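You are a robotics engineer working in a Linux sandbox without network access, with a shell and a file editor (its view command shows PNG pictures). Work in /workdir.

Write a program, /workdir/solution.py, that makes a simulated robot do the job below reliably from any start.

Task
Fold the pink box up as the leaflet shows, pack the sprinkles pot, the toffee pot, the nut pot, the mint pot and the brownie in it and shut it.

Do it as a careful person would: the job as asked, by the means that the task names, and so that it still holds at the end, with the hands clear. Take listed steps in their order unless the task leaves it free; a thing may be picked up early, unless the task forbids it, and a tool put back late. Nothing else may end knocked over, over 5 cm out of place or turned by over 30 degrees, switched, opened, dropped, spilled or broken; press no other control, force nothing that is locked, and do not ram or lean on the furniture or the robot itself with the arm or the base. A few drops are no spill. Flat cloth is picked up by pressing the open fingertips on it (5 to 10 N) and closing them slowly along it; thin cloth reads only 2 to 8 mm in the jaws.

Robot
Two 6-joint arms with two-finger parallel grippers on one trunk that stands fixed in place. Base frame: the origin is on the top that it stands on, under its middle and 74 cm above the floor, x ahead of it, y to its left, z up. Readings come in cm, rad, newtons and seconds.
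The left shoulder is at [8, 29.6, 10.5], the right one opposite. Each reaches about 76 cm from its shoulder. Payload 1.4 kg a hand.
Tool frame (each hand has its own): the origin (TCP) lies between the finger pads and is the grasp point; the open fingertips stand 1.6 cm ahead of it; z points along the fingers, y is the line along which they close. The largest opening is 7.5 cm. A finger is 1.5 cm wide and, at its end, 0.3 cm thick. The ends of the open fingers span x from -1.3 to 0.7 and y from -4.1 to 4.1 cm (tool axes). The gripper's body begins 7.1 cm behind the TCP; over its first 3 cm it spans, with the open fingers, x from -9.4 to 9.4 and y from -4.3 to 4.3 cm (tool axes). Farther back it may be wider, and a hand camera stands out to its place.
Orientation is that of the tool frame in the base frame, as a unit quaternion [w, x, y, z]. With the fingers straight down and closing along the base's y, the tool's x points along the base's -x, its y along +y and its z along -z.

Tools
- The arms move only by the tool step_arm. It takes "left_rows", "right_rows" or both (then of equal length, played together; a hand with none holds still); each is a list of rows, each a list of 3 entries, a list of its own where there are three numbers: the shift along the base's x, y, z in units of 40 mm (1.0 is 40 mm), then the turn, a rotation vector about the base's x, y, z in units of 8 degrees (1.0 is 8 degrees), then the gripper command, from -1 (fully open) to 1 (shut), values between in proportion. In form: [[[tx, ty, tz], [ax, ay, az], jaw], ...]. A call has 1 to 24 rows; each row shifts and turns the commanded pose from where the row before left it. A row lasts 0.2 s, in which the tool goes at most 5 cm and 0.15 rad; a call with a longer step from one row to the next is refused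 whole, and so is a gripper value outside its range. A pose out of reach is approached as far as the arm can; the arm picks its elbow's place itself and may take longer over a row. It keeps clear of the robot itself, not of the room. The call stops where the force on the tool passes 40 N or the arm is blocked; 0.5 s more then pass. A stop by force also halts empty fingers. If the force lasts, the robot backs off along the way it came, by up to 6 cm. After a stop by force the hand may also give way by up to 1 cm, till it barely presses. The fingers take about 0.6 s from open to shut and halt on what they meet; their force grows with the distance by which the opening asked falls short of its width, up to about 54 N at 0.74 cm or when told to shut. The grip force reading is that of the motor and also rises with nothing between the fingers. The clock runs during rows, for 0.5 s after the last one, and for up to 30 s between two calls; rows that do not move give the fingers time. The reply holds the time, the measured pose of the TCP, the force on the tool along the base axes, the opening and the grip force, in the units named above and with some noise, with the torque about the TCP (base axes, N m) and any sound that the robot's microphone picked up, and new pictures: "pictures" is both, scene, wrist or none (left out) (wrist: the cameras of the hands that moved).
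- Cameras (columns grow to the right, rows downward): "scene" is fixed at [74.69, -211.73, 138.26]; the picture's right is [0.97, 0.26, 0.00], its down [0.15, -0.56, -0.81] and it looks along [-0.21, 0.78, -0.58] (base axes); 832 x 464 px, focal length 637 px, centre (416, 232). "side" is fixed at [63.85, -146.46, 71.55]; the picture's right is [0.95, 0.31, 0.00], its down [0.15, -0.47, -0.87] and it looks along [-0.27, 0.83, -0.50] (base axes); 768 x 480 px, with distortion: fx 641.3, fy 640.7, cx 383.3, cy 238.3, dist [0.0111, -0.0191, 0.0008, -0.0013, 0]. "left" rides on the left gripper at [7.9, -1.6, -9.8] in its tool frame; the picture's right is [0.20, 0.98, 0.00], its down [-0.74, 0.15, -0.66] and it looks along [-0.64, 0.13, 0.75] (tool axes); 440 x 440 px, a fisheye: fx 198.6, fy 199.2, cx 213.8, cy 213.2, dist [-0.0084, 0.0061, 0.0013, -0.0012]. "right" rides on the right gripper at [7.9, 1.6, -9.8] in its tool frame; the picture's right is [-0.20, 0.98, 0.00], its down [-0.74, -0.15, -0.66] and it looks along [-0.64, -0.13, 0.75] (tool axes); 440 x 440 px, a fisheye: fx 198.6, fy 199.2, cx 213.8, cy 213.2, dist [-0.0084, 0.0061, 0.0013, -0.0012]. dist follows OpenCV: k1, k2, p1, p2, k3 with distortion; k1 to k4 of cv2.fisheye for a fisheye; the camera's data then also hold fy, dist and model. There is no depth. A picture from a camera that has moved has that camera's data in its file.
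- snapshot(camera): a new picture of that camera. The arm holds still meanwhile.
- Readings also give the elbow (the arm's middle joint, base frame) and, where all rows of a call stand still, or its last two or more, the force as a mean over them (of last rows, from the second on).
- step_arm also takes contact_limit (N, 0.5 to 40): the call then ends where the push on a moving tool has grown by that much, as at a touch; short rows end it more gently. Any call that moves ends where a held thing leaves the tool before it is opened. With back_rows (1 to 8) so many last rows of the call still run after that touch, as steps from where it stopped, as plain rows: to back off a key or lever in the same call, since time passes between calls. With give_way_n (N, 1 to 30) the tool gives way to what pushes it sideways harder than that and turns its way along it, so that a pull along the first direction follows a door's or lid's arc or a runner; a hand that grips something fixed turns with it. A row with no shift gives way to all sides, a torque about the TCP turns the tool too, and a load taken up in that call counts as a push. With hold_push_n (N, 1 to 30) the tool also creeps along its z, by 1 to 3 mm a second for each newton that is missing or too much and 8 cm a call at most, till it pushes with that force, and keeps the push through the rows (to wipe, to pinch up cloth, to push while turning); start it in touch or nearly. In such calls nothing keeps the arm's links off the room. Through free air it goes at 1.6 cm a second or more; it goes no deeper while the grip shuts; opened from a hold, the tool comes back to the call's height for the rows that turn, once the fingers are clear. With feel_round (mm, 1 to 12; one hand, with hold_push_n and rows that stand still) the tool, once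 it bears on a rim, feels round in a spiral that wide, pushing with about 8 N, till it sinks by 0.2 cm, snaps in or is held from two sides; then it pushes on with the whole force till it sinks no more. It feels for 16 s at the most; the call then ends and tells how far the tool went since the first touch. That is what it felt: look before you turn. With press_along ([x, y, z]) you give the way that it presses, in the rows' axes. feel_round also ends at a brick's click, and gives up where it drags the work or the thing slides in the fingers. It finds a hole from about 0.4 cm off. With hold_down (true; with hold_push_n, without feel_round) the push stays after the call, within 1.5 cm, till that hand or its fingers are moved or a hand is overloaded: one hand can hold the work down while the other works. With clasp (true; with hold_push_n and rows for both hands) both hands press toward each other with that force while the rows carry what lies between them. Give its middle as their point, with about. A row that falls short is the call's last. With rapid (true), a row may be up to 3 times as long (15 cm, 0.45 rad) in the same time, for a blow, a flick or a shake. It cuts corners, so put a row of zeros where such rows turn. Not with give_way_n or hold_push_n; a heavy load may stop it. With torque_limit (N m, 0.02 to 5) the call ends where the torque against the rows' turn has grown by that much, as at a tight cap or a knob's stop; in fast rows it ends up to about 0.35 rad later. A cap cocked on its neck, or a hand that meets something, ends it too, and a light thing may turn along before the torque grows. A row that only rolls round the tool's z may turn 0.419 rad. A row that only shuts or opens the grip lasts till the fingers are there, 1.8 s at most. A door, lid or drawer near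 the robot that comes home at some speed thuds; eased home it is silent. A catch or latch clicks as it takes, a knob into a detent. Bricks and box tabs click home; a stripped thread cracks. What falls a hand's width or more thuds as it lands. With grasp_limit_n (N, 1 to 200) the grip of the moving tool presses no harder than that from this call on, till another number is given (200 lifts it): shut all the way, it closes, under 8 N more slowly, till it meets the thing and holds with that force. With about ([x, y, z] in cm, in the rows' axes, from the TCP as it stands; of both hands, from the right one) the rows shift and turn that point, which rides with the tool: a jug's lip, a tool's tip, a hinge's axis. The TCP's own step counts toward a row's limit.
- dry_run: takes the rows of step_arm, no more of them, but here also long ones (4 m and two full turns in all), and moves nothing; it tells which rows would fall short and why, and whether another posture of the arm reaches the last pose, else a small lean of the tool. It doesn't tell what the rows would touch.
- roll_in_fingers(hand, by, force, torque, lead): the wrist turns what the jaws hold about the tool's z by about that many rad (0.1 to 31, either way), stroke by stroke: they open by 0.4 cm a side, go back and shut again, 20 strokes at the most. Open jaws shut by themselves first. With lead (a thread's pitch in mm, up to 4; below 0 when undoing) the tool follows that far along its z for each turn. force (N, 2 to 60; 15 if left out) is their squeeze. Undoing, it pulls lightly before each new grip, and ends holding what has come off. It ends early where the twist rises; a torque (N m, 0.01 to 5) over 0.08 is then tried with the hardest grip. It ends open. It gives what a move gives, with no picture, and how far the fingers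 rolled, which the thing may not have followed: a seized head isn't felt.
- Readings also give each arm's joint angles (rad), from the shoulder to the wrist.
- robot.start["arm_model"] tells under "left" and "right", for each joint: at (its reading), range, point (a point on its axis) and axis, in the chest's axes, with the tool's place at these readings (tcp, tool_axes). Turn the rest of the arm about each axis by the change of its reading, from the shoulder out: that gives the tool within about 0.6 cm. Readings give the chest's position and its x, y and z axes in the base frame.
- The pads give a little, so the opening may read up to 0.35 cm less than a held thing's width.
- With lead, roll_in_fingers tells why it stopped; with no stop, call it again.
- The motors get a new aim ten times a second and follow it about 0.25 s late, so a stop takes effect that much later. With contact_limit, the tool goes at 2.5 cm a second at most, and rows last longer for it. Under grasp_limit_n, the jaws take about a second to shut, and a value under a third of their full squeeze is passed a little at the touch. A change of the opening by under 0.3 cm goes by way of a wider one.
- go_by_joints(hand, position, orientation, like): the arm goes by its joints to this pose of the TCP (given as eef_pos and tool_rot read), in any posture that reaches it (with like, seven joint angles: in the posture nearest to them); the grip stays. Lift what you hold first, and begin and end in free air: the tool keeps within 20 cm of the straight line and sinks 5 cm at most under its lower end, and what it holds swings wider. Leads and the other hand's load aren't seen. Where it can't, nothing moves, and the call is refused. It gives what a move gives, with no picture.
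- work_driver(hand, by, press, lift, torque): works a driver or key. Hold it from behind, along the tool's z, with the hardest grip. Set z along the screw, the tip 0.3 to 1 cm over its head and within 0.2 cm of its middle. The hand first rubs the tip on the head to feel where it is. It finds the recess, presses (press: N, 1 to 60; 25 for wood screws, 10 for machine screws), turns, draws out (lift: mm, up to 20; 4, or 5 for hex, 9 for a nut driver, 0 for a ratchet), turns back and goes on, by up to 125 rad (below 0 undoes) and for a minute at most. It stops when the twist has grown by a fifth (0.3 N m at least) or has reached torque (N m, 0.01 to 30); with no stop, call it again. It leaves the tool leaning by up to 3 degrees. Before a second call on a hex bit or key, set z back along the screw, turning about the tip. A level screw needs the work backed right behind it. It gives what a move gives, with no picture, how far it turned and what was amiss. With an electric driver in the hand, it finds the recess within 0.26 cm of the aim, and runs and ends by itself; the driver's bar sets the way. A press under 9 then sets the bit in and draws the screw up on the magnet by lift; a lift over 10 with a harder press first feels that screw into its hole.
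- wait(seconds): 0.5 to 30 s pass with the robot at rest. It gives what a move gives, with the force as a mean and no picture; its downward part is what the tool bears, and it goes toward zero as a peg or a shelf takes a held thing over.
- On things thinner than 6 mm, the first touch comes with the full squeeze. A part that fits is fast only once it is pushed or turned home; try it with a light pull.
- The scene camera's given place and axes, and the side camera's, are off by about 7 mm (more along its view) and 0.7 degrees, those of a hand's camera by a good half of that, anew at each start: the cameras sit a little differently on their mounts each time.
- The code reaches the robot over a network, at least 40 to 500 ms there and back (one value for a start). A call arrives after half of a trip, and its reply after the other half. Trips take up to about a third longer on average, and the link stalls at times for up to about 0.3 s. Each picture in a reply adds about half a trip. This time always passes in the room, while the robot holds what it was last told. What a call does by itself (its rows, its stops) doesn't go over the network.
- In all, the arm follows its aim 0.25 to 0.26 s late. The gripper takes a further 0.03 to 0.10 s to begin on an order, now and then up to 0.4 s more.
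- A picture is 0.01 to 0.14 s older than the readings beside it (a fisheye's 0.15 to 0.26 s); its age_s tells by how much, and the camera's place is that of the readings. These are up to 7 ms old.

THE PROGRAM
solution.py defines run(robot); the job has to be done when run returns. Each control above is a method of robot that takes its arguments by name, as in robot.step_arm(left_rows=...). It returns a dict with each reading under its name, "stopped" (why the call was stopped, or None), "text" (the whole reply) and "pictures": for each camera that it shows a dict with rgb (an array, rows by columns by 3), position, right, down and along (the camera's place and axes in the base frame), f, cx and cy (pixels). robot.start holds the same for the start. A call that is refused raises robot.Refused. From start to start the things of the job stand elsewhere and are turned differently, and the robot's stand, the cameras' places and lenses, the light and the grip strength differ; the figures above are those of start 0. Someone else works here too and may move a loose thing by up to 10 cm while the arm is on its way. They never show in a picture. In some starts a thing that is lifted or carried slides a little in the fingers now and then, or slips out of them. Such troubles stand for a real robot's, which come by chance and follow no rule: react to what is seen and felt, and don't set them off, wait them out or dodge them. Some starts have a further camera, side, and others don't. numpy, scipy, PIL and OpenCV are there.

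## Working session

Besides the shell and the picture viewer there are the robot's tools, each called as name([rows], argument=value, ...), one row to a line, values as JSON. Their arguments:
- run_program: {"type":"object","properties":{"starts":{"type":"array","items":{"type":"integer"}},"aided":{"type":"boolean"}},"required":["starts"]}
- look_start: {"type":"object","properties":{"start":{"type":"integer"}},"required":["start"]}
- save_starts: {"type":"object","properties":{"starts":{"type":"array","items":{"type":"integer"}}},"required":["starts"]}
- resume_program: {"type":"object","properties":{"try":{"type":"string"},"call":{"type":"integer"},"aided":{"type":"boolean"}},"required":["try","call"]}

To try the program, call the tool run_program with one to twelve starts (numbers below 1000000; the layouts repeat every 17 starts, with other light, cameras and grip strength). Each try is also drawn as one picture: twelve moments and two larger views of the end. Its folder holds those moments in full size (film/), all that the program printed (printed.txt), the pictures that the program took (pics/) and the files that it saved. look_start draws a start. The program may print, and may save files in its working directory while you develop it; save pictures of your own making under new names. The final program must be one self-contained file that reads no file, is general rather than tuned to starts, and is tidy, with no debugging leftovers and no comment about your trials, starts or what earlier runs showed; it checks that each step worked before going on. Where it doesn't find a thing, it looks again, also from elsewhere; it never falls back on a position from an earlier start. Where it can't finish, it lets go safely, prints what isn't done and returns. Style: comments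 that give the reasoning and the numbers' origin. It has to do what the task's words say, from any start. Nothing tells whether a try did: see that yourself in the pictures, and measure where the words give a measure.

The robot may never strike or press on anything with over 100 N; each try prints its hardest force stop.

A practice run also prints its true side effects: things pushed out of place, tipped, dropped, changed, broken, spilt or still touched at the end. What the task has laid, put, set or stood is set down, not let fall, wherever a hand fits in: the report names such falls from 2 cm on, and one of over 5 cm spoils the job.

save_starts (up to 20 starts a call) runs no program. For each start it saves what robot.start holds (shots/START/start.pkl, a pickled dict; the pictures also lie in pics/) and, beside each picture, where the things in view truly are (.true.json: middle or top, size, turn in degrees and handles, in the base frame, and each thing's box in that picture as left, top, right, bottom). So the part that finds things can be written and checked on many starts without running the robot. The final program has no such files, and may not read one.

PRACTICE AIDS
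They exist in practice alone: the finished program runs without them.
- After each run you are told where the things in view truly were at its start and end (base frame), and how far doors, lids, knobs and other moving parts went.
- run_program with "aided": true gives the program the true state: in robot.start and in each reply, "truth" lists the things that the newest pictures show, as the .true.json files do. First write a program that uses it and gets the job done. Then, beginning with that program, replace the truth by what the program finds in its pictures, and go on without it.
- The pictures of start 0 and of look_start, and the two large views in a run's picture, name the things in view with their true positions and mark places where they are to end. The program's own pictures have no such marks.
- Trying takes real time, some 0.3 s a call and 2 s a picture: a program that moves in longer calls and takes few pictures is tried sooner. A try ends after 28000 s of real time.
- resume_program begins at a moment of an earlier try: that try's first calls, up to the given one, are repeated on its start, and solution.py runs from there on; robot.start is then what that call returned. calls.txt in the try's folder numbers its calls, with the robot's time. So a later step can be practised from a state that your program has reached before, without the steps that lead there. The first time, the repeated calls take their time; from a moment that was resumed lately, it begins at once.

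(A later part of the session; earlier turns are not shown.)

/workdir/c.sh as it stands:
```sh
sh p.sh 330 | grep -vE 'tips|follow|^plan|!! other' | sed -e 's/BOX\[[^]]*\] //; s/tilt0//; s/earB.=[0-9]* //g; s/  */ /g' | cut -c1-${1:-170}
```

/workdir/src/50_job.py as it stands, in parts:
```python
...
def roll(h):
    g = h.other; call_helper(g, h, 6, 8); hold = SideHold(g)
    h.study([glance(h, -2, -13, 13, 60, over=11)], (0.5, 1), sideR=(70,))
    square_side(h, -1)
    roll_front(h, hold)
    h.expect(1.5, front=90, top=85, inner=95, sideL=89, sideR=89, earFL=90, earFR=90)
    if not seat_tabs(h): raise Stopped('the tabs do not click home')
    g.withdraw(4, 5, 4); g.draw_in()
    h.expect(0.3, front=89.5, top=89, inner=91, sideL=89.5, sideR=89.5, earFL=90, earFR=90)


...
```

```bash
cd /workdir && for s in 34 36 37 38 40 41 42 43 44 45 46 47; do echo "--- $s"; grep -E 'FAILED|ABORT|SEARCHED|DONE|REFUSED' runs/076_start$s/log.txt | cut -c1-230; grep saved runs/076_start$s/log.txt | awk '{printf "%s:%s ",$3,$6}'; echo; done; grep -A3 -B3 anchor runs/076_start34/log.txt | head -12 | cut -c1-200
```

```text
--- 34
   SEARCHED [0, 0, 0]
   SEARCHED [np.float64(1.775), 0, np.float64(1.675)]
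   SEARCHED [0, 0, 0]
ABORT GiveUp('the box is not to be seen') ['job:1746', 'whole_job:1621', 'shut_lid:1610', 'look:924']
parked:105 sides:204 ears:267 roll:291 tray:385 far:410 edges:521 packed:603 close:620 
--- 36
FAILED move_thing was stopped: a pot is not where it was
ABORT GiveUp('not all five things are to be seen') ['job:1746', 'whole_job:1615', 'park:1368', 'survey:1268']

--- 37
FAILED move_thing was stopped: a pot is not where it was
   SEARCHED [0, 0, 0]
   SEARCHED [0, 0, 0]
   SEARCHED [0, 0, 0]
ABORT GiveUp('the box is not to be seen') ['job:1746', 'whole_job:1621', 'shut_lid:1607', 'pack:1443', 'take_stock:1429', 'look:924']
parked:90 sides:191 ears:255 roll:290 tray:384 far:409 edges:522 packed:604 
--- 38
FAILED move_thing was stopped: a pot has not got to its place
FAILED move_thing was stopped: stopped in row 1 (right hand): the force on the tool passed its limit at 48 N (the readings are from after the stop); the commanded pose is now the measured one
DONE
parked:112 sides:226 ears:289 roll:313 tray:407 far:432 edges:543 packed:660 close:699 
--- 40
FAILED move_thing was stopped: stopped in row 5 (right hand): the held thing left the tool; the commanded pose is now the measured one
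FAILED shut was stopped: the card does not give
DONE
parked:102 sides:189 ears:252 roll:276 tray:394 far:418 edges:529 packed:612 close:629 
--- 41
DONE
parked:104 sides:192 ears:254 roll:278 tray:372 far:397 edges:509 packed:591 close:608 
--- 42
DONE
parked:106 sides:218 ears:282 roll:317 tray:411 far:435 edges:547 packed:629 close:646 
--- 43
FAILED fold_side was stopped: stopped in row 17 (right hand): the arm was blocked; the commanded pose is now the measured one
DONE
parked:91 sides:216 ears:280 roll:304 tray:398 far:423 edges:537 packed:619 close:669 
--- 44
DONE
parked:105 sides:207 ears:269 roll:293 tray:384 far:408 edges:538 packed:627 close:644 
--- 45
FAILED move_thing was stopped: stopped in row 9 (right hand): the held thing left the tool; the commanded pose is now the measured one
DONE
parked:117 sides:227 ears:289 roll:312 tray:460 far:485 edges:598 packed:682 close:699 
--- 46
FAILED move_thing was stopped: the jaws have missed a pot
FAILED fold_side was stopped: out of reach
FAILED move_thing was stopped: stopped in row 1 (right hand): the force on the tool passed its limit at 44 N (the readings are from after the stop); the commanded pose is now the measured one
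DONE
parked:97 sides:250 ears:313 roll:337 tray:428 far:453 edges:564 packed:648 close:695 
--- 47
FAILED move_thing was stopped: out of reach
REFUSED it found no way there; nothing moved
FAILED move_thing was stopped: out of reach
REFUSED it found no way there; nothing moved
REFUSED it found no way there; nothing moved
FAILED move_thing was stopped: out of reach
FAILED move_thing was stopped: out of reach
DONE
parked:103 sides:204 ears:266 roll:300 tray:394 far:419 edges:530 packed:691 close:727 
#18r job:1743        t=42 box[-0.    0.11 12.11] err[ 0.16 -0.46 -0.07] r[-0.8  0.1 -0.6] F[ 1. -1.  1.] o=7.47/7.50 g=0.0  
#19r job:1743        t=44 box[-0.24  0.93 10.53] err[-0.08  0.36  0.35] r[ 0.9  0.3 -0.5] F[1. 0. 1.] o=7.47/7.50 g=0.1  
#20r job:1744        t=44 box[-0.76 -0.17 11.07] err[-0.6  -0.75  0.89] r[-1.4  1.1 -0.4] F[ 0.  2. -1.] o=7.47/7.50 g=0.1  
#21r anchor:484      t=46 box[-0.39  0.75 10.31] err[-0.23  0.18  0.13] r[0.4 0.6 0.3] F[ 1. -1.  1.] o=7.47/7.50 g=0.0  
clock: 45.6
left_eef_pos: [30.16, 24.15, 18.11]
left_tool_rot: [0.242, 0.006, 0.968, -0.064]
--
#306    fit r 125/132+73/113 A=1.7 box[ 23.9 -24.3] 43.5 sideR=70~4.7 | T: BOX[24.5,-24.8,0.2] 43 tilt0 earBL=96 earBR=90 earFL=96 earFR=96 front=18 sideR=72
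#307r square_side:1150 t=718 box[-12.88  -5.02   8.73] err[0. 0. 0.] r[0. 0. 0.] F[-1.  2.  1.] o=0.0/0.00 g=38.5  ["right hand out of reach, approached as far as the arm can: row 11 (row 11: the arm 
#308r square_side:1150 t=719 box[-12.94  -5.73  11.94] err[-0.06 -0.71 -0.05] r[-1.8  0.4 -0. ] F[-1.  0. -2.] o=0.0/0.00 g=37.8  
#309r anchor:484      t=720 box[-12.94  -5.25  11.98] err[-0.06 -0.24 -0.01] r[-0.4  0.1 -0.5] F[ 1.  0. -2.] o=0.0/0.00 g=37.8  
```

View /workdir/runs/076_start34/film.png

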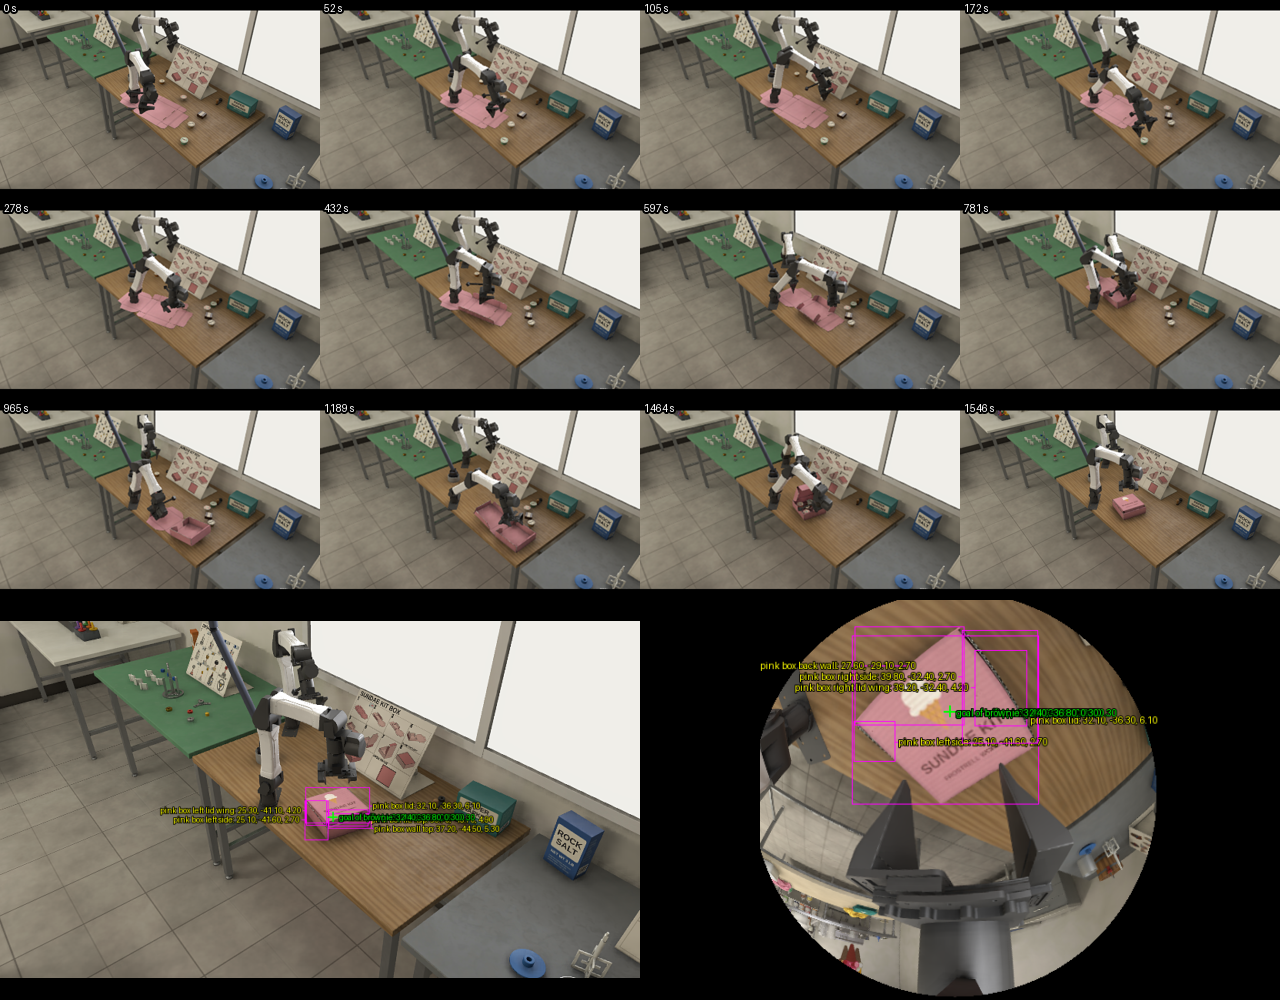

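```bash
cd /workdir && for s in 41 42; do echo "--- $s"; sed -n '/saved close/,$p' runs/076_start$s/log.txt | grep -vE 'tips|^plan|!! other' | sed -e 's/tilt0//; s/earB.=[0-9]* //g; s/earF.=[0-9]* //g; s/  */ /g; s/front=90 //; s/inner=[0-9]* //' | cut -c1-190 | sed -n '10,52p'; done
```

```text
--- 41
#619r shut:1472 t=1494 box[ -1.82 -11.22 10.49] err[ 0.18 -0.22 -0.51] r[-0.3 -0.5 0.8] F[-2. 3. -2.] o=7.47/7.50 g=0.1 
#620 fit r 3/3+58/76 A=1.6 box[ 32.4 -36.7] 33.1 | T: BOX[32.4,-37.0,0.2] 34 flap=90 lid=-2 sideL=89 top=80 wingR=93
#621r shut:1473 t=1501 box[-0.68 -8.83 9.39] err[-0.28 -0.02 -0.58] r[ 0.8 0.9 -1. ] F[ 1. -3. 0.] o=3.25/3.20 g=0.0 
#622r shut:1473 t=1502 box[-0.81 -8.69 7.74] err[-0.41 0.12 -0.43] r[ 0.8 0.9 -0.8] F[-1. 1. 1.] o=3.25/3.20 g=0.1 
#623r shut:1473 t=1503 box[-0.48 -8.9 6.49] err[-0.49 0.03 -0.41] r[ 0.7 1. -0.8] F[ 0. -0. 2.] o=3.25/3.20 g=0.0 
#624r shut:1473 t=1504 box[-0.2 -8.86 4.99] err[-0.3 -0.02 -0.4 ] r[ 0.3 0.8 -0.4] F[0. 0. 1.] o=3.25/3.20 g=0.0 
#625r shut:1474 t=1507 box[-0.08 -8.95 4.92] err[-0.18 -0.12 -0.46] r[ 0.2 0.4 -0.4] F[ 1. -3. 4.] o=0.9/0.00 g=31.3 
#626 peek BOX[32.4,-37.0,0.2] 34 flap=90 lid=-2 sideL=89 top=80 wingR=93
#627l shut:1476 t=1509 box[-5.12 33.22 3.94] err[-0.09 0.27 -0.61] r[1.1 0.5 0.1] F[-0. 1. 0.] o=0.0/0.00 g=41.2 
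#628l shut:1476 t=1510 box[-5.01 32.86 4.55] err[-0.08 0.18 -0.62] r[0.9 0.7 0.1] F[-0. 0. -1.] o=0.0/0.00 g=41.3 
#629l shut:1476 t=1512 box[-5.45 30.42 3.1 ] err[-0.21 0.23 -0.43] r[ 0.9 -0. -0.7] F[-0. 2. 1.] o=0.0/0.00 g=40.7 
#631l shut:1477 t=1521 box[-3.05 6.15 15.34] err[-0.08 -0.15 0.76] r[-1.6 -0.6 -0.7] F[-1. 5. 2.] o=0.0/0.00 g=40.3 
#632 peek BOX[32.4,-37.0,0.2] 34 flap=90 lid=25 top=80 wingL=90 wingR=93
#633r shut:1478 t=1523 box[ 0.07 -8.88 4.94] err[-0.02 -0.19 -0.44] r[ 0.1 0.3 -0.3] F[ 0. -0. 1.] o=1.5/1.50 g=0.0 
#634r shut:1479 t=1524 box[-0.21 -8.84 5.89] err[ 0.17 -0.23 -0.71] r[-0.1 -0.2 -0.1] F[ 1. -1. -2.] o=1.5/1.50 g=0.1 
#635r shut:1479 t=1526 box[-0.54 -9.36 6.47] err[ 0.02 -0.53 -0.52] r[-1. 0.5 -0.6] F[-1. 3. 0.] o=1.5/1.50 g=0.0 
#636r shut:1479 t=1528 box[-0.34 -9.51 6.15] err[ 0.07 -0.75 -0.66] r[-2. 0.6 -0.2] F[-0. 3. -1.] o=1.51/1.50 g=0.9 
#637r shut:1479 t=1529 box[-0.31 -9.63 6.01] err[ 0.15 -1.01 -0.83] r[-2.4 0.1 0.1] F[-0. 2. 0.] o=1.52/1.50 g=0.9 
#638 peek BOX[32.5,-37.2,0.2] 33 flap=90 lid=24 top=79 wingL=90 wingR=93
#639l shut:1480 t=1531 box[-3.05 4.64 14.38] err[-0.09 -0.08 0.76] r[-1.8 -0.7 -0.5] F[-1. 6. -0.] o=0.0/0.00 g=40.0 
#640l shut:1480 t=1533 box[-2.98 3.25 13.58] err[-0.02 -0.21 0.87] r[-2. -0.5 -0.2] F[-1. 5. 1.] o=0.0/0.00 g=41.5 
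#641l shut:1481 t=1535 box[-3.02 2.26 11.4 ] err[ 0. -0.59 1.28] r[-2.7 -0.8 -0.1] F[-1. 7. -0.] o=0.0/0.00 g=41.2 
#642l shut:1481 t=1536 box[-2.98 2.19 10.28] err[ 0.07 -0.58 1.21] r[-2.7 -1. 0.1] F[-1. 6. 1.] o=0.0/0.00 g=40.7 
#643l shut:1481 t=1538 box[-2.97 1.86 9.57] err[ 0.14 -0.49 1.09] r[-2.2 -0.8 0.3] F[-1. 7. 1.] o=0.0/0.00 g=40.9 
#644l shut:1481 t=1539 box[-2.98 1.47 9.08] err[ 0.2 -0.43 1.18] r[-2.2 -0.5 0.4] F[-0. 9. 3.] o=0.0/0.00 g=40.8 
#645l shut:1481 t=1540 box[-2.97 0.95 8.42] err[ 0.27 -0.61 1.36] r[-2.9 -0.3 0.7] F[-0. 7. 2.] o=0.0/0.00 g=40.2 
#646l shut:1481 t=1542 box[-3.04 1.02 7.64] err[ 0.27 -0.63 1.22] r[-2.7 -0.3 0.7] F[0. 6. 2.] o=0.0/0.00 g=40.6 
#647 peek BOX[32.5,-37.2,0.2] 33 flap=106 lid=80 sideR=89 top=79 wingR=93
#648r shut:1482 t=1544 box[ -2.6 -11.46 11.47] err[-0.2 0.14 -0.67] r[ 1.1 1.1 -0.4] F[ 0. -3. 2.] o=1.48/1.50 g=0.1 
#649l shut:1483 t=1546 box[-3.14 1.36 6.52] err[ 0.17 -0.22 0.62] r[-0.9 -0.2 0.6] F[-0. -2. 2.] o=0.0/0.00 g=40.8 
#650l shut:1483 t=1547 box[-3.13 1.02 6.1 ] err[ 0.08 -0.13 0.08] r[-0.7 -0.4 0.3] F[ 1. -5. 1.] o=0.0/0.00 g=40.8 
#651l shut:1483 t=1548 box[-2.96 0.8 6.67] err[ 0.16 -0.24 0.59] r[-1. -0.7 0.1] F[-0. 1. 1.] o=0.0/0.00 g=41.2 
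#652l shut:1483 t=1550 box[-2.96 0.79 5.76] err[ 0.25 -0.37 0.7 ] r[-1.6 -1. -0.2] F[-0. -4. 1.] o=0.0/0.00 g=40.5 
#653 peek BOX[32.5,-37.1,0.2] 33 back=91 lid=92 sideR=90 top=79 wingR=93
#654l shut:1484 t=1553 box[-2.97 0.62 7.22] err[-0.01 -0.18 -0.03] r[-0.7 -0.2 -0. ] F[-1. 2. -0.] o=0.0/0.00 g=40.6 
#655l shut:1484 t=1555 box[-2.97 0.68 11.06] err[-0. -0.19 0.63] r[-1.5 -0.2 0. ] F[-0. 6. -1.] o=0.0/0.00 g=40.3 
#656l shut:1485 t=1559 box[-11.94 45.83 18. ] err[-0.05 -0.08 0.05] r[-0.4 -0.1 -1. ] F[ 1. -2. 2.] o=7.47/7.50 g=0.0 
#657r shut_lid:1610 t=1562 box[ 0.06 0.07 12.33] err[ 0.07 0.07 -0.67] r[ 1. -0.1 0.6] F[ 3. -2. 1.] o=7.51/7.50 g=0.0 
#660r shut_lid:1610 t=1573 box[ 0.09 -0.05 12.41] err[ 0.08 -0.05 -0.59] r[ 0.1 -0.3 0.4] F[ 0. -0. -1.] o=7.51/7.50 g=0.0 
#661 fit r 1/4+56/163 2/5+47/160 A=1.1 box[ 32.4 -37.1] 31.9 lid=94~1.5 back=89~2.4 | T: BOX[32.5,-37.1,0.2] 32 flap=91 lid=49 sideL=90 sideR=90 top=79 wingL=90 wingR=92
DONE
#662 peek BOX[32.5,-37.1,0.2] 32 flap=91 lid=49 sideL=90 sideR=90 top=79 wingL=90 wingR=92
--- 42
#657r shut:1472 t=1332 box[ -1.83 -10.99 11.27] err[0.17 0.02 0.27] r[-0.3 -0.2 0.4] F[-1. 4. -2.] o=7.44/7.50 g=0.1 
#658 fit r 1/1+53/73 A=1.4 box[ 31.6 -36. ] 32.7 | T: BOX[31.1,-36.3,0.2] 33 flap=84 lid=-2 sideL=89 top=79 wingR=84
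#659r shut:1473 t=1338 box[-0.48 -8.64 10.17] err[-0.1 0.18 0.2 ] r[ 0.7 0.9 -1.2] F[ 2. -2. 1.] o=3.18/3.20 g=0.1 
#660r shut:1473 t=1338 box[-0.5 -8.48 8.56] err[-0.11 0.33 0.38] r[ 0.6 0.8 -0.9] F[-0. 0. 1.] o=3.18/3.20 g=0.1 
#661r shut:1473 t=1340 box[-0.38 -8.84 6.46] err[-0.09 0.31 0.37] r[ 0.6 0.8 -1.2] F[-0. 0. 2.] o=3.18/3.20 g=0.0 
#662r shut:1473 t=1340 box[-0.38 -8.86 5.03] err[-0.08 0.27 0.43] r[ 0.5 0.9 -1. ] F[ 0. -0. 1.] o=3.18/3.20 g=0.0 
#663r shut:1474 t=1342 box[-0.22 -8.98 4.98] err[0.07 0.15 0.38] r[ 0.3 0.6 -0.8] F[ 1. -0. 0.] o=0.9/0.00 g=34.1 
#664 peek BOX[31.2,-36.4,0.2] 33 flap=84 sideL=89 sideR=89 top=79 wingR=84
#665l shut:1476 t=1344 box[-5.34 33.41 3.87] err[-0.26 0.41 -0.26] r[ 1.1 0.4 -0.2] F[0. 3. 0.] o=0.0/0.00 g=37.5 
#666l shut:1476 t=1345 box[-4.93 32.93 4.22] err[-0.1 0.33 -0.17] r[1.2 0.5 0.1] F[-1. 2. 1.] o=0.0/0.00 g=37.5 
#667l shut:1476 t=1346 box[-5.26 30.45 2.51] err[-0.16 0.35 -0.24] r[ 1.3 0.1 -0.7] F[0. 2. 2.] o=0.0/0.00 g=37.7 
#669l shut:1477 t=1354 box[-2.84 6.12 15.15] err[-0.03 -0.04 0.91] r[-1.2 -0.8 -0.8] F[-1. 4. 2.] o=0.0/0.00 g=37.8 
#670 peek BOX[31.2,-36.4,0.2] 33 flap=84 lid=25 top=79 wingL=84 wingR=84
#671r shut:1478 t=1356 box[-0.2 -8.81 4.98] err[0.09 0.15 0.38] r[ 0.3 0.6 -0.8] F[-0. 0. 0.] o=1.48/1.50 g=0.1 
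#672r shut:1479 t=1357 box[-0.28 -9.06 5.94] err[ 0.2 -0.09 0.15] r[-0.3 0.3 -0.7] F[ 0. 1. -1.] o=1.48/1.50 g=0.1 
#673r shut:1479 t=1359 box[-0.47 -9.22 6.41] err[ 0.12 -0.24 0.28] r[-1.1 0.6 -0.9] F[-1. 2. -1.] o=1.48/1.50 g=0.0 
#674r shut:1479 t=1360 box[-0.39 -9.54 6.12] err[ 0.12 -0.48 0.12] r[-1.7 0.6 -0.5] F[-0. 2. -1.] o=1.49/1.50 g=0.5 
#675r shut:1479 t=1361 box[-0.27 -9.64 6.05] err[ 0.24 -0.74 -0.02] r[-2.6 0.4 -0.3] F[-1. 1. 1.] o=1.49/1.50 g=0.4 
#676 peek BOX[31.3,-36.6,0.2] 33 flap=84 lid=24 top=78 wingL=84 wingR=84
#677l shut:1480 t=1363 box[-2.8 4.56 14.21] err[ 0.01 -0.03 0.94] r[-1.2 -0.8 -0.6] F[-1. 5. 2.] o=0.0/0.00 g=37.4 
#678l shut:1480 t=1364 box[-2.72 3.2 13.5 ] err[ 0.09 -0.12 1.14] r[-1.9 -0.4 -0.2] F[-1. 5. 1.] o=0.0/0.00 g=37.2 
#679l shut:1481 t=1365 box[-2.92 2.35 11.33] err[ 0.23 -0.42 1.48] r[-2.8 -0.6 -0.1] F[-2. 5. 2.] o=0.0/0.00 g=37.6 
#680l shut:1481 t=1366 box[-2.96 2.05 10.73] err[ 0.32 -0.55 1.85] r[-3.5 -0.9 0.2] F[-1. 6. 3.] o=0.0/0.00 g=37.4 
#681l shut:1481 t=1368 box[-2.95 1.6 9.89] err[ 0.42 -0.72 2.05] r[-4. -1. 0.6] F[-0. 5. 3.] o=0.0/0.00 g=37.5 
#682l shut:1481 t=1369 box[-3.01 1.42 9.11] err[ 0.46 -0.72 2.18] r[-3.8 -1.1 0.8] F[-1. 7. 4.] o=0.0/0.00 g=38.4 
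#683l shut:1481 t=1370 box[-2.98 1.06 8.16] err[ 0.53 -0.78 2.09] r[-4. -1.2 0.7] F[-1. 6. 3.] o=0.0/0.00 g=37.4 
#684l shut:1481 t=1371 box[-3.07 1.06 7.6 ] err[ 0.52 -0.76 1.92] r[-3.8 -1.3 0.6] F[1. 6. 2.] o=0.0/0.00 g=37.0 
#685 peek BOX[31.3,-36.6,0.2] 33 flap=105 lid=80 sideR=89 top=78 wingR=88
#686r shut:1482 t=1372 box[ -2.21 -11.68 12.08] err[ 0.14 -0.08 -0.13] r[ 0.4 0.9 -0.6] F[-0. -1. -2.] o=1.5/1.50 g=0.0 
#687l shut:1483 t=1373 box[-3.18 1.25 6.77] err[ 0.39 -0.46 1.57] r[-2.3 -1.1 0.3] F[-0. 3. 3.] o=0.0/0.00 g=37.5 
#688l shut:1483 t=1374 box[-3.19 1.17 6.17] err[ 0.25 -0.21 1.1 ] r[-1.2 -0.8 -0.1] F[0. 1. 3.] o=0.0/0.00 g=36.8 
#689l shut:1483 t=1375 box[-3.17 0.91 6.03] err[ 0.13 -0.22 0.98] r[-1.2 -0.8 -0.4] F[ 1. -2. 3.] o=0.0/0.00 g=37.8 
#690l shut:1483 t=1376 box[-3.12 0.8 5.95] err[ 0.06 -0.35 1.28] r[-1.5 -0.8 -0.7] F[0. 1. 3.] o=0.0/0.00 g=37.2 
#691 peek BOX[31.3,-36.5,0.2] 33 back=90 flap=90 lid=90 sideR=89 top=78 wingR=88
#692l shut:1484 t=1379 box[-3. 0.75 7.29] err[ 0.12 -0.06 -0.15] r[-0. 0. 0.1] F[-0. 2. -2.] o=0.0/0.00 g=37.1 
#693l shut:1484 t=1380 box[-3. 0.6 11.38] err[ 0.13 -0.21 0.43] r[-0.8 -0.1 0.1] F[-1. 2. 0.] o=0.0/0.00 g=37.8 
#694l shut:1485 t=1384 box[-12.02 44.02 18.25] err[-0. -0.33 0.3 ] r[-0.5 -0.2 -0.8] F[ 1. -1. 1.] o=7.51/7.50 g=0.0 
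#695r shut_lid:1610 t=1387 box[ 0.16 0.17 13.23] err[0.16 0.18 0.23] r[ 0.6 -0.2 -0. ] F[ 2. -1. 1.] o=7.44/7.50 g=0.1 
#698r shut_lid:1610 t=1397 box[ 0.19 0.16 13.31] err[0.18 0.17 0.31] r[ 0.6 -0.1 0.3] F[ 1. 1. -0.] o=7.44/7.50 g=0.1 
#699 fit r 1/3+63/134 1/2+71/145 A=1.6 box[ 31.6 -36.5] 32.3 lid=87~1.6 back=94~1.8 | T: BOX[31.3,-36.5,0.2] 33 back=90 flap=90 lid=90 sideL=89 sideR=89 top=78 wingL=88 wingR=88
DONE
#700 peek BOX[31.3,-36.5,0.2] 33 back=90 lid=90 sideL=89 sideR=89 top=78 wingL=88 wingR=88
```

```bash
cd /workdir && for s in 34 38 40 41 42 43 44 45 46 47; do echo "--- $s"; sed -n '/saved close/,$p' runs/076_start$s/log.txt | grep -E 'peek|fit|shut:148[34]' | sed -e 's/BOX\[[^]]*\] //; s/tilt0//; s/earB.=[0-9]* //g; s/earF.=[0-9]* //g; s/  */ /g; s/front=90 //; s/inner=[0-9]* //; s/ r\[[^]]*\]//; s/ o=.*//' | cut -c1-150 | awk '/shut:148/{if(/1483/){l=$0}else if(!d){print l; print; d=1}; next} {print}' | sed -n '3,4p;7,13p'; done
```

```text
--- 34
#638 peek 33 flap=90 lid=-2 sideL=89 top=79 wingR=92
#645 peek 33 flap=90 lid=24 top=79 wingL=86 wingR=92
#666 peek 32 back=90 lid=91 sideR=89 top=78 wingR=92
#665l shut:1483 t=1483 box[-3.06 1. 5.77] err[ 0.26 -0.2 0.76] F[ 1. -0. 3.]
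#667l shut:1484 t=1486 box[-2.86 0.96 7.04] err[ 0.2 -0.05 -0.2 ] F[ 1. -4. 0.]
#674 fit r 4/5+68/101 6/7+7/81 A=0.7 box[ 31.9 -36.4] 32.1 lid=86~1.2 back=88~1.3 | T: 32 back=87 flap=91 lid=87 sideL=90 sideR=89 top=78 wingL=88 win
#675 fit r 1/8+5/78 A=0.2 box[ 33.2 -38.2] 33.0 lid=90~7.8 back=84~2.5 | T: 32 back=87 flap=91 lid=87 sideL=90 sideR=89 top=78 wingL=88 wingR=92
#675 fit r 2/4+0/80 A=0.1 box[ 34.4 -36.8] 19.4 lid=87~5.5 back=86~6.5 | T: 32 back=87 flap=91 lid=87 sideL=90 sideR=89 top=78 wingL=88 wingR=92
#675 fit r 1/6+7/137 A=0.2 box[ 32. -37.8] 124.5 lid=91~5.7 back=88~5.7 | T: 32 back=87 flap=91 lid=87 sideL=90 sideR=89 top=78 wingL=88 wingR=92
--- 38
#717 peek 34 flap=85 lid=-2 sideL=89 top=78 wingR=89
#724 peek 34 flap=85 lid=23 top=78 wingL=88 wingR=89
#745 peek 32 back=90 lid=92 sideR=89 top=78 wingR=89
#744l shut:1483 t=1475 box[-3.1 0.54 5.91] err[ 0.48 -0.94 1.01] F[ 1. -5. 2.]
#746l shut:1484 t=1478 box[-2.57 0.36 7.13] err[ 0.54 -0.18 -0.28] F[-0. -7. 0.]
#753 fit r 3/6+66/109 6/9+29/89 A=1.5 box[ 31.9 -37. ] 32.2 lid=88~0.9 back=89~1.1 | T: 32 back=87 flap=89 lid=90 sideL=89 sideR=89 top=78 wingL=88 wi
#754 peek 32 back=87 flap=89 lid=90 sideL=89 sideR=89 top=78 wingL=88 wingR=89
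--- 40
#647 peek 33 flap=82 lid=-2 sideR=91 top=85 wingR=88
#653 peek 33 flap=82 lid=25 top=85 wingL=85 wingR=88
#676 fit r 3/5+60/182 0/7+64/162 A=1.2 box[ 32.4 -36.5] 29.3 lid=95~2.1 back=89~2.5 | T: 29 sideL=89 sideR=89 top=83
#677 peek 29 back=38 sideL=89 sideR=89 top=83
--- 41
#626 peek 34 flap=90 lid=-2 sideL=89 top=80 wingR=93
#632 peek 34 flap=90 lid=25 top=80 wingL=90 wingR=93
#653 peek 33 back=91 lid=92 sideR=90 top=79 wingR=93
#652l shut:1483 t=1550 box[-2.96 0.79 5.76] err[ 0.25 -0.37 0.7 ] F[-0. -4. 1.]
#654l shut:1484 t=1553 box[-2.97 0.62 7.22] err[-0.01 -0.18 -0.03] F[-1. 2. -0.]
#661 fit r 1/4+56/163 2/5+47/160 A=1.1 box[ 32.4 -37.1] 31.9 lid=94~1.5 back=89~2.4 | T: 32 flap=91 lid=49 sideL=90 sideR=90 top=79 wingL=90 wingR=92
#662 peek 32 flap=91 lid=49 sideL=90 sideR=90 top=79 wingL=90 wingR=92
--- 42
#664 peek 33 flap=84 sideL=89 sideR=89 top=79 wingR=84
#670 peek 33 flap=84 lid=25 top=79 wingL=84 wingR=84
#691 peek 33 back=90 flap=90 lid=90 sideR=89 top=78 wingR=88
#690l shut:1483 t=1376 box[-3.12 0.8 5.95] err[ 0.06 -0.35 1.28] F[0. 1. 3.]
#692l shut:1484 t=1379 box[-3. 0.75 7.29] err[ 0.12 -0.06 -0.15] F[-0. 2. -2.]
#699 fit r 1/3+63/134 1/2+71/145 A=1.6 box[ 31.6 -36.5] 32.3 lid=87~1.6 back=94~1.8 | T: 33 back=90 flap=90 lid=90 sideL=89 sideR=89 top=78 wingL=88 w
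#700 peek 33 back=90 lid=90 sideL=89 sideR=89 top=78 wingL=88 wingR=88
--- 43
#687 peek 32 flap=82 lid=-2 sideL=88 top=78 wingR=88
#693 peek 33 flap=82 lid=28 top=78 wingL=89 wingR=88
#714 peek 32 back=89 flap=87 lid=93 sideR=90 top=78 wingR=88
#713l shut:1483 t=1392 box[-3.06 0.87 5.73] err[-0.01 -0.22 0.7 ] F[-0. -2. 2.]
#715l shut:1484 t=1394 box[-3.06 0.75 7.3 ] err[ 0.01 -0.14 0.1 ] F[ 1. -4. 0.]
#722 fit r 3/7+54/110 2/10+47/113 A=1.3 box[ 31.7 -36.7] 31.2 lid=93~0.9 back=84~1.0 | T: 32 back=87 flap=88 lid=92 sideL=90 sideR=90 top=78 wingL=89 
#723 peek 32 back=87 flap=88 lid=92 sideL=90 sideR=90 top=78 wingL=89 wingR=88
--- 44
#662 peek 34 flap=88 sideL=89 sideR=89 top=79 wingR=91
#668 peek 34 flap=88 lid=22 top=79 wingL=90 wingR=91
#689 peek 33 back=90 flap=92 lid=88 sideR=89 top=79 wingR=91
#688l shut:1483 t=1444 box[-2.95 0.84 6.04] err[ 0.04 -0.23 0.91] F[-0. 1. 3.]
#690l shut:1484 t=1447 box[-2.86 0.6 7.53] err[ 0.09 -0.22 -0.04] F[-1. 2. -2.]
#697 fit r 2/5+63/181 1/3+80/147 A=1.5 box[ 31.9 -36.1] 31.8 lid=90~1.7 back=93~2.2 | T: 33 flap=89 lid=46 sideL=89 sideR=89 top=79 wingL=90 wingR=91
#698 peek 33 flap=89 lid=46 sideL=89 sideR=89 top=79 wingL=90 wingR=91
--- 45
#717 peek 32 flap=83 sideL=89 sideR=92 top=88 wingR=88
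#725 peek 33 flap=83 lid=23 top=88 wingL=88 wingR=88
#746 peek 31 back=88 flap=87 lid=93 sideR=91 top=86 wingR=88
#745l shut:1483 t=1406 box[-2.98 0.88 5.92] err[ 0.24 -0.29 0.6 ] F[ 1. -3. 2.]
#747l shut:1484 t=1408 box[-2.9 0.56 7.92] err[ 0.08 -0.32 0.48] F[-0. -2. 0.]
#754 fit r 4/7+70/140 2/8+60/127 A=1.5 box[ 32.2 -37.3] 33.0 lid=89~1.2 back=89~1.3 | T: 31 back=88 flap=87 lid=92 sideL=90 sideR=91 top=86 wingL=88 w
#755 peek 31 back=88 lid=92 sideL=90 sideR=91 top=86 wingL=88 wingR=88
--- 46
#713 peek 31 flap=83 lid=-2 sideL=89 top=86 wingR=92
#719 peek 31 flap=83 lid=28 top=86 wingL=89 wingR=92
#740 peek 30 back=90 flap=88 lid=92 sideR=90 top=84 wingR=92
#739l shut:1483 t=1692 box[-3.08 0.7 5.92] err[ 0.17 -0.35 0.7 ] F[0. 1. 1.]
#741l shut:1484 t=1695 box[-2.95 0.61 7.71] err[ 0.13 -0.09 0.31] F[-0. 3. -0.]
#748 fit r 4/6+75/130 2/4+79/143 A=1.9 box[ 32.6 -38. ] 30.0 lid=90~1.1 back=91~1.2 | T: 30 back=88 flap=86 lid=94 sideL=90 sideR=90 top=84 wingL=89 w
#749 peek 30 back=88 lid=94 sideL=90 sideR=90 top=84 wingL=89 wingR=92
--- 47
#745 peek 36 flap=86 lid=-2 sideL=89 top=91 wingR=91
#751 peek 36 flap=86 lid=27 top=91 wingL=91 wingR=91
#772 peek 35 back=89 front=89 lid=93 sideR=90 top=89 wingR=91
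#771l shut:1483 t=1724 box[-2.94 0.7 5.81] err[ 0.03 -0.3 0.41] F[ 1. -6. 2.]
#773l shut:1484 t=1726 box[-2.98 0.94 6.78] err[-0.04 0.23 -0.49] F[-1. 2. -0.]
#780 fit r 3/4+70/107 5/6+25/89 A=1.4 box[ 33.3 -37.1] 34.9 lid=90~1.2 back=89~1.4 | T: 35 back=88 flap=88 lid=92 sideL=90 sideR=90 top=89 wingL=91 wi
#781 peek 35 back=88 flap=88 lid=92 sideL=90 sideR=90 top=89 wingL=91 wingR=91
```

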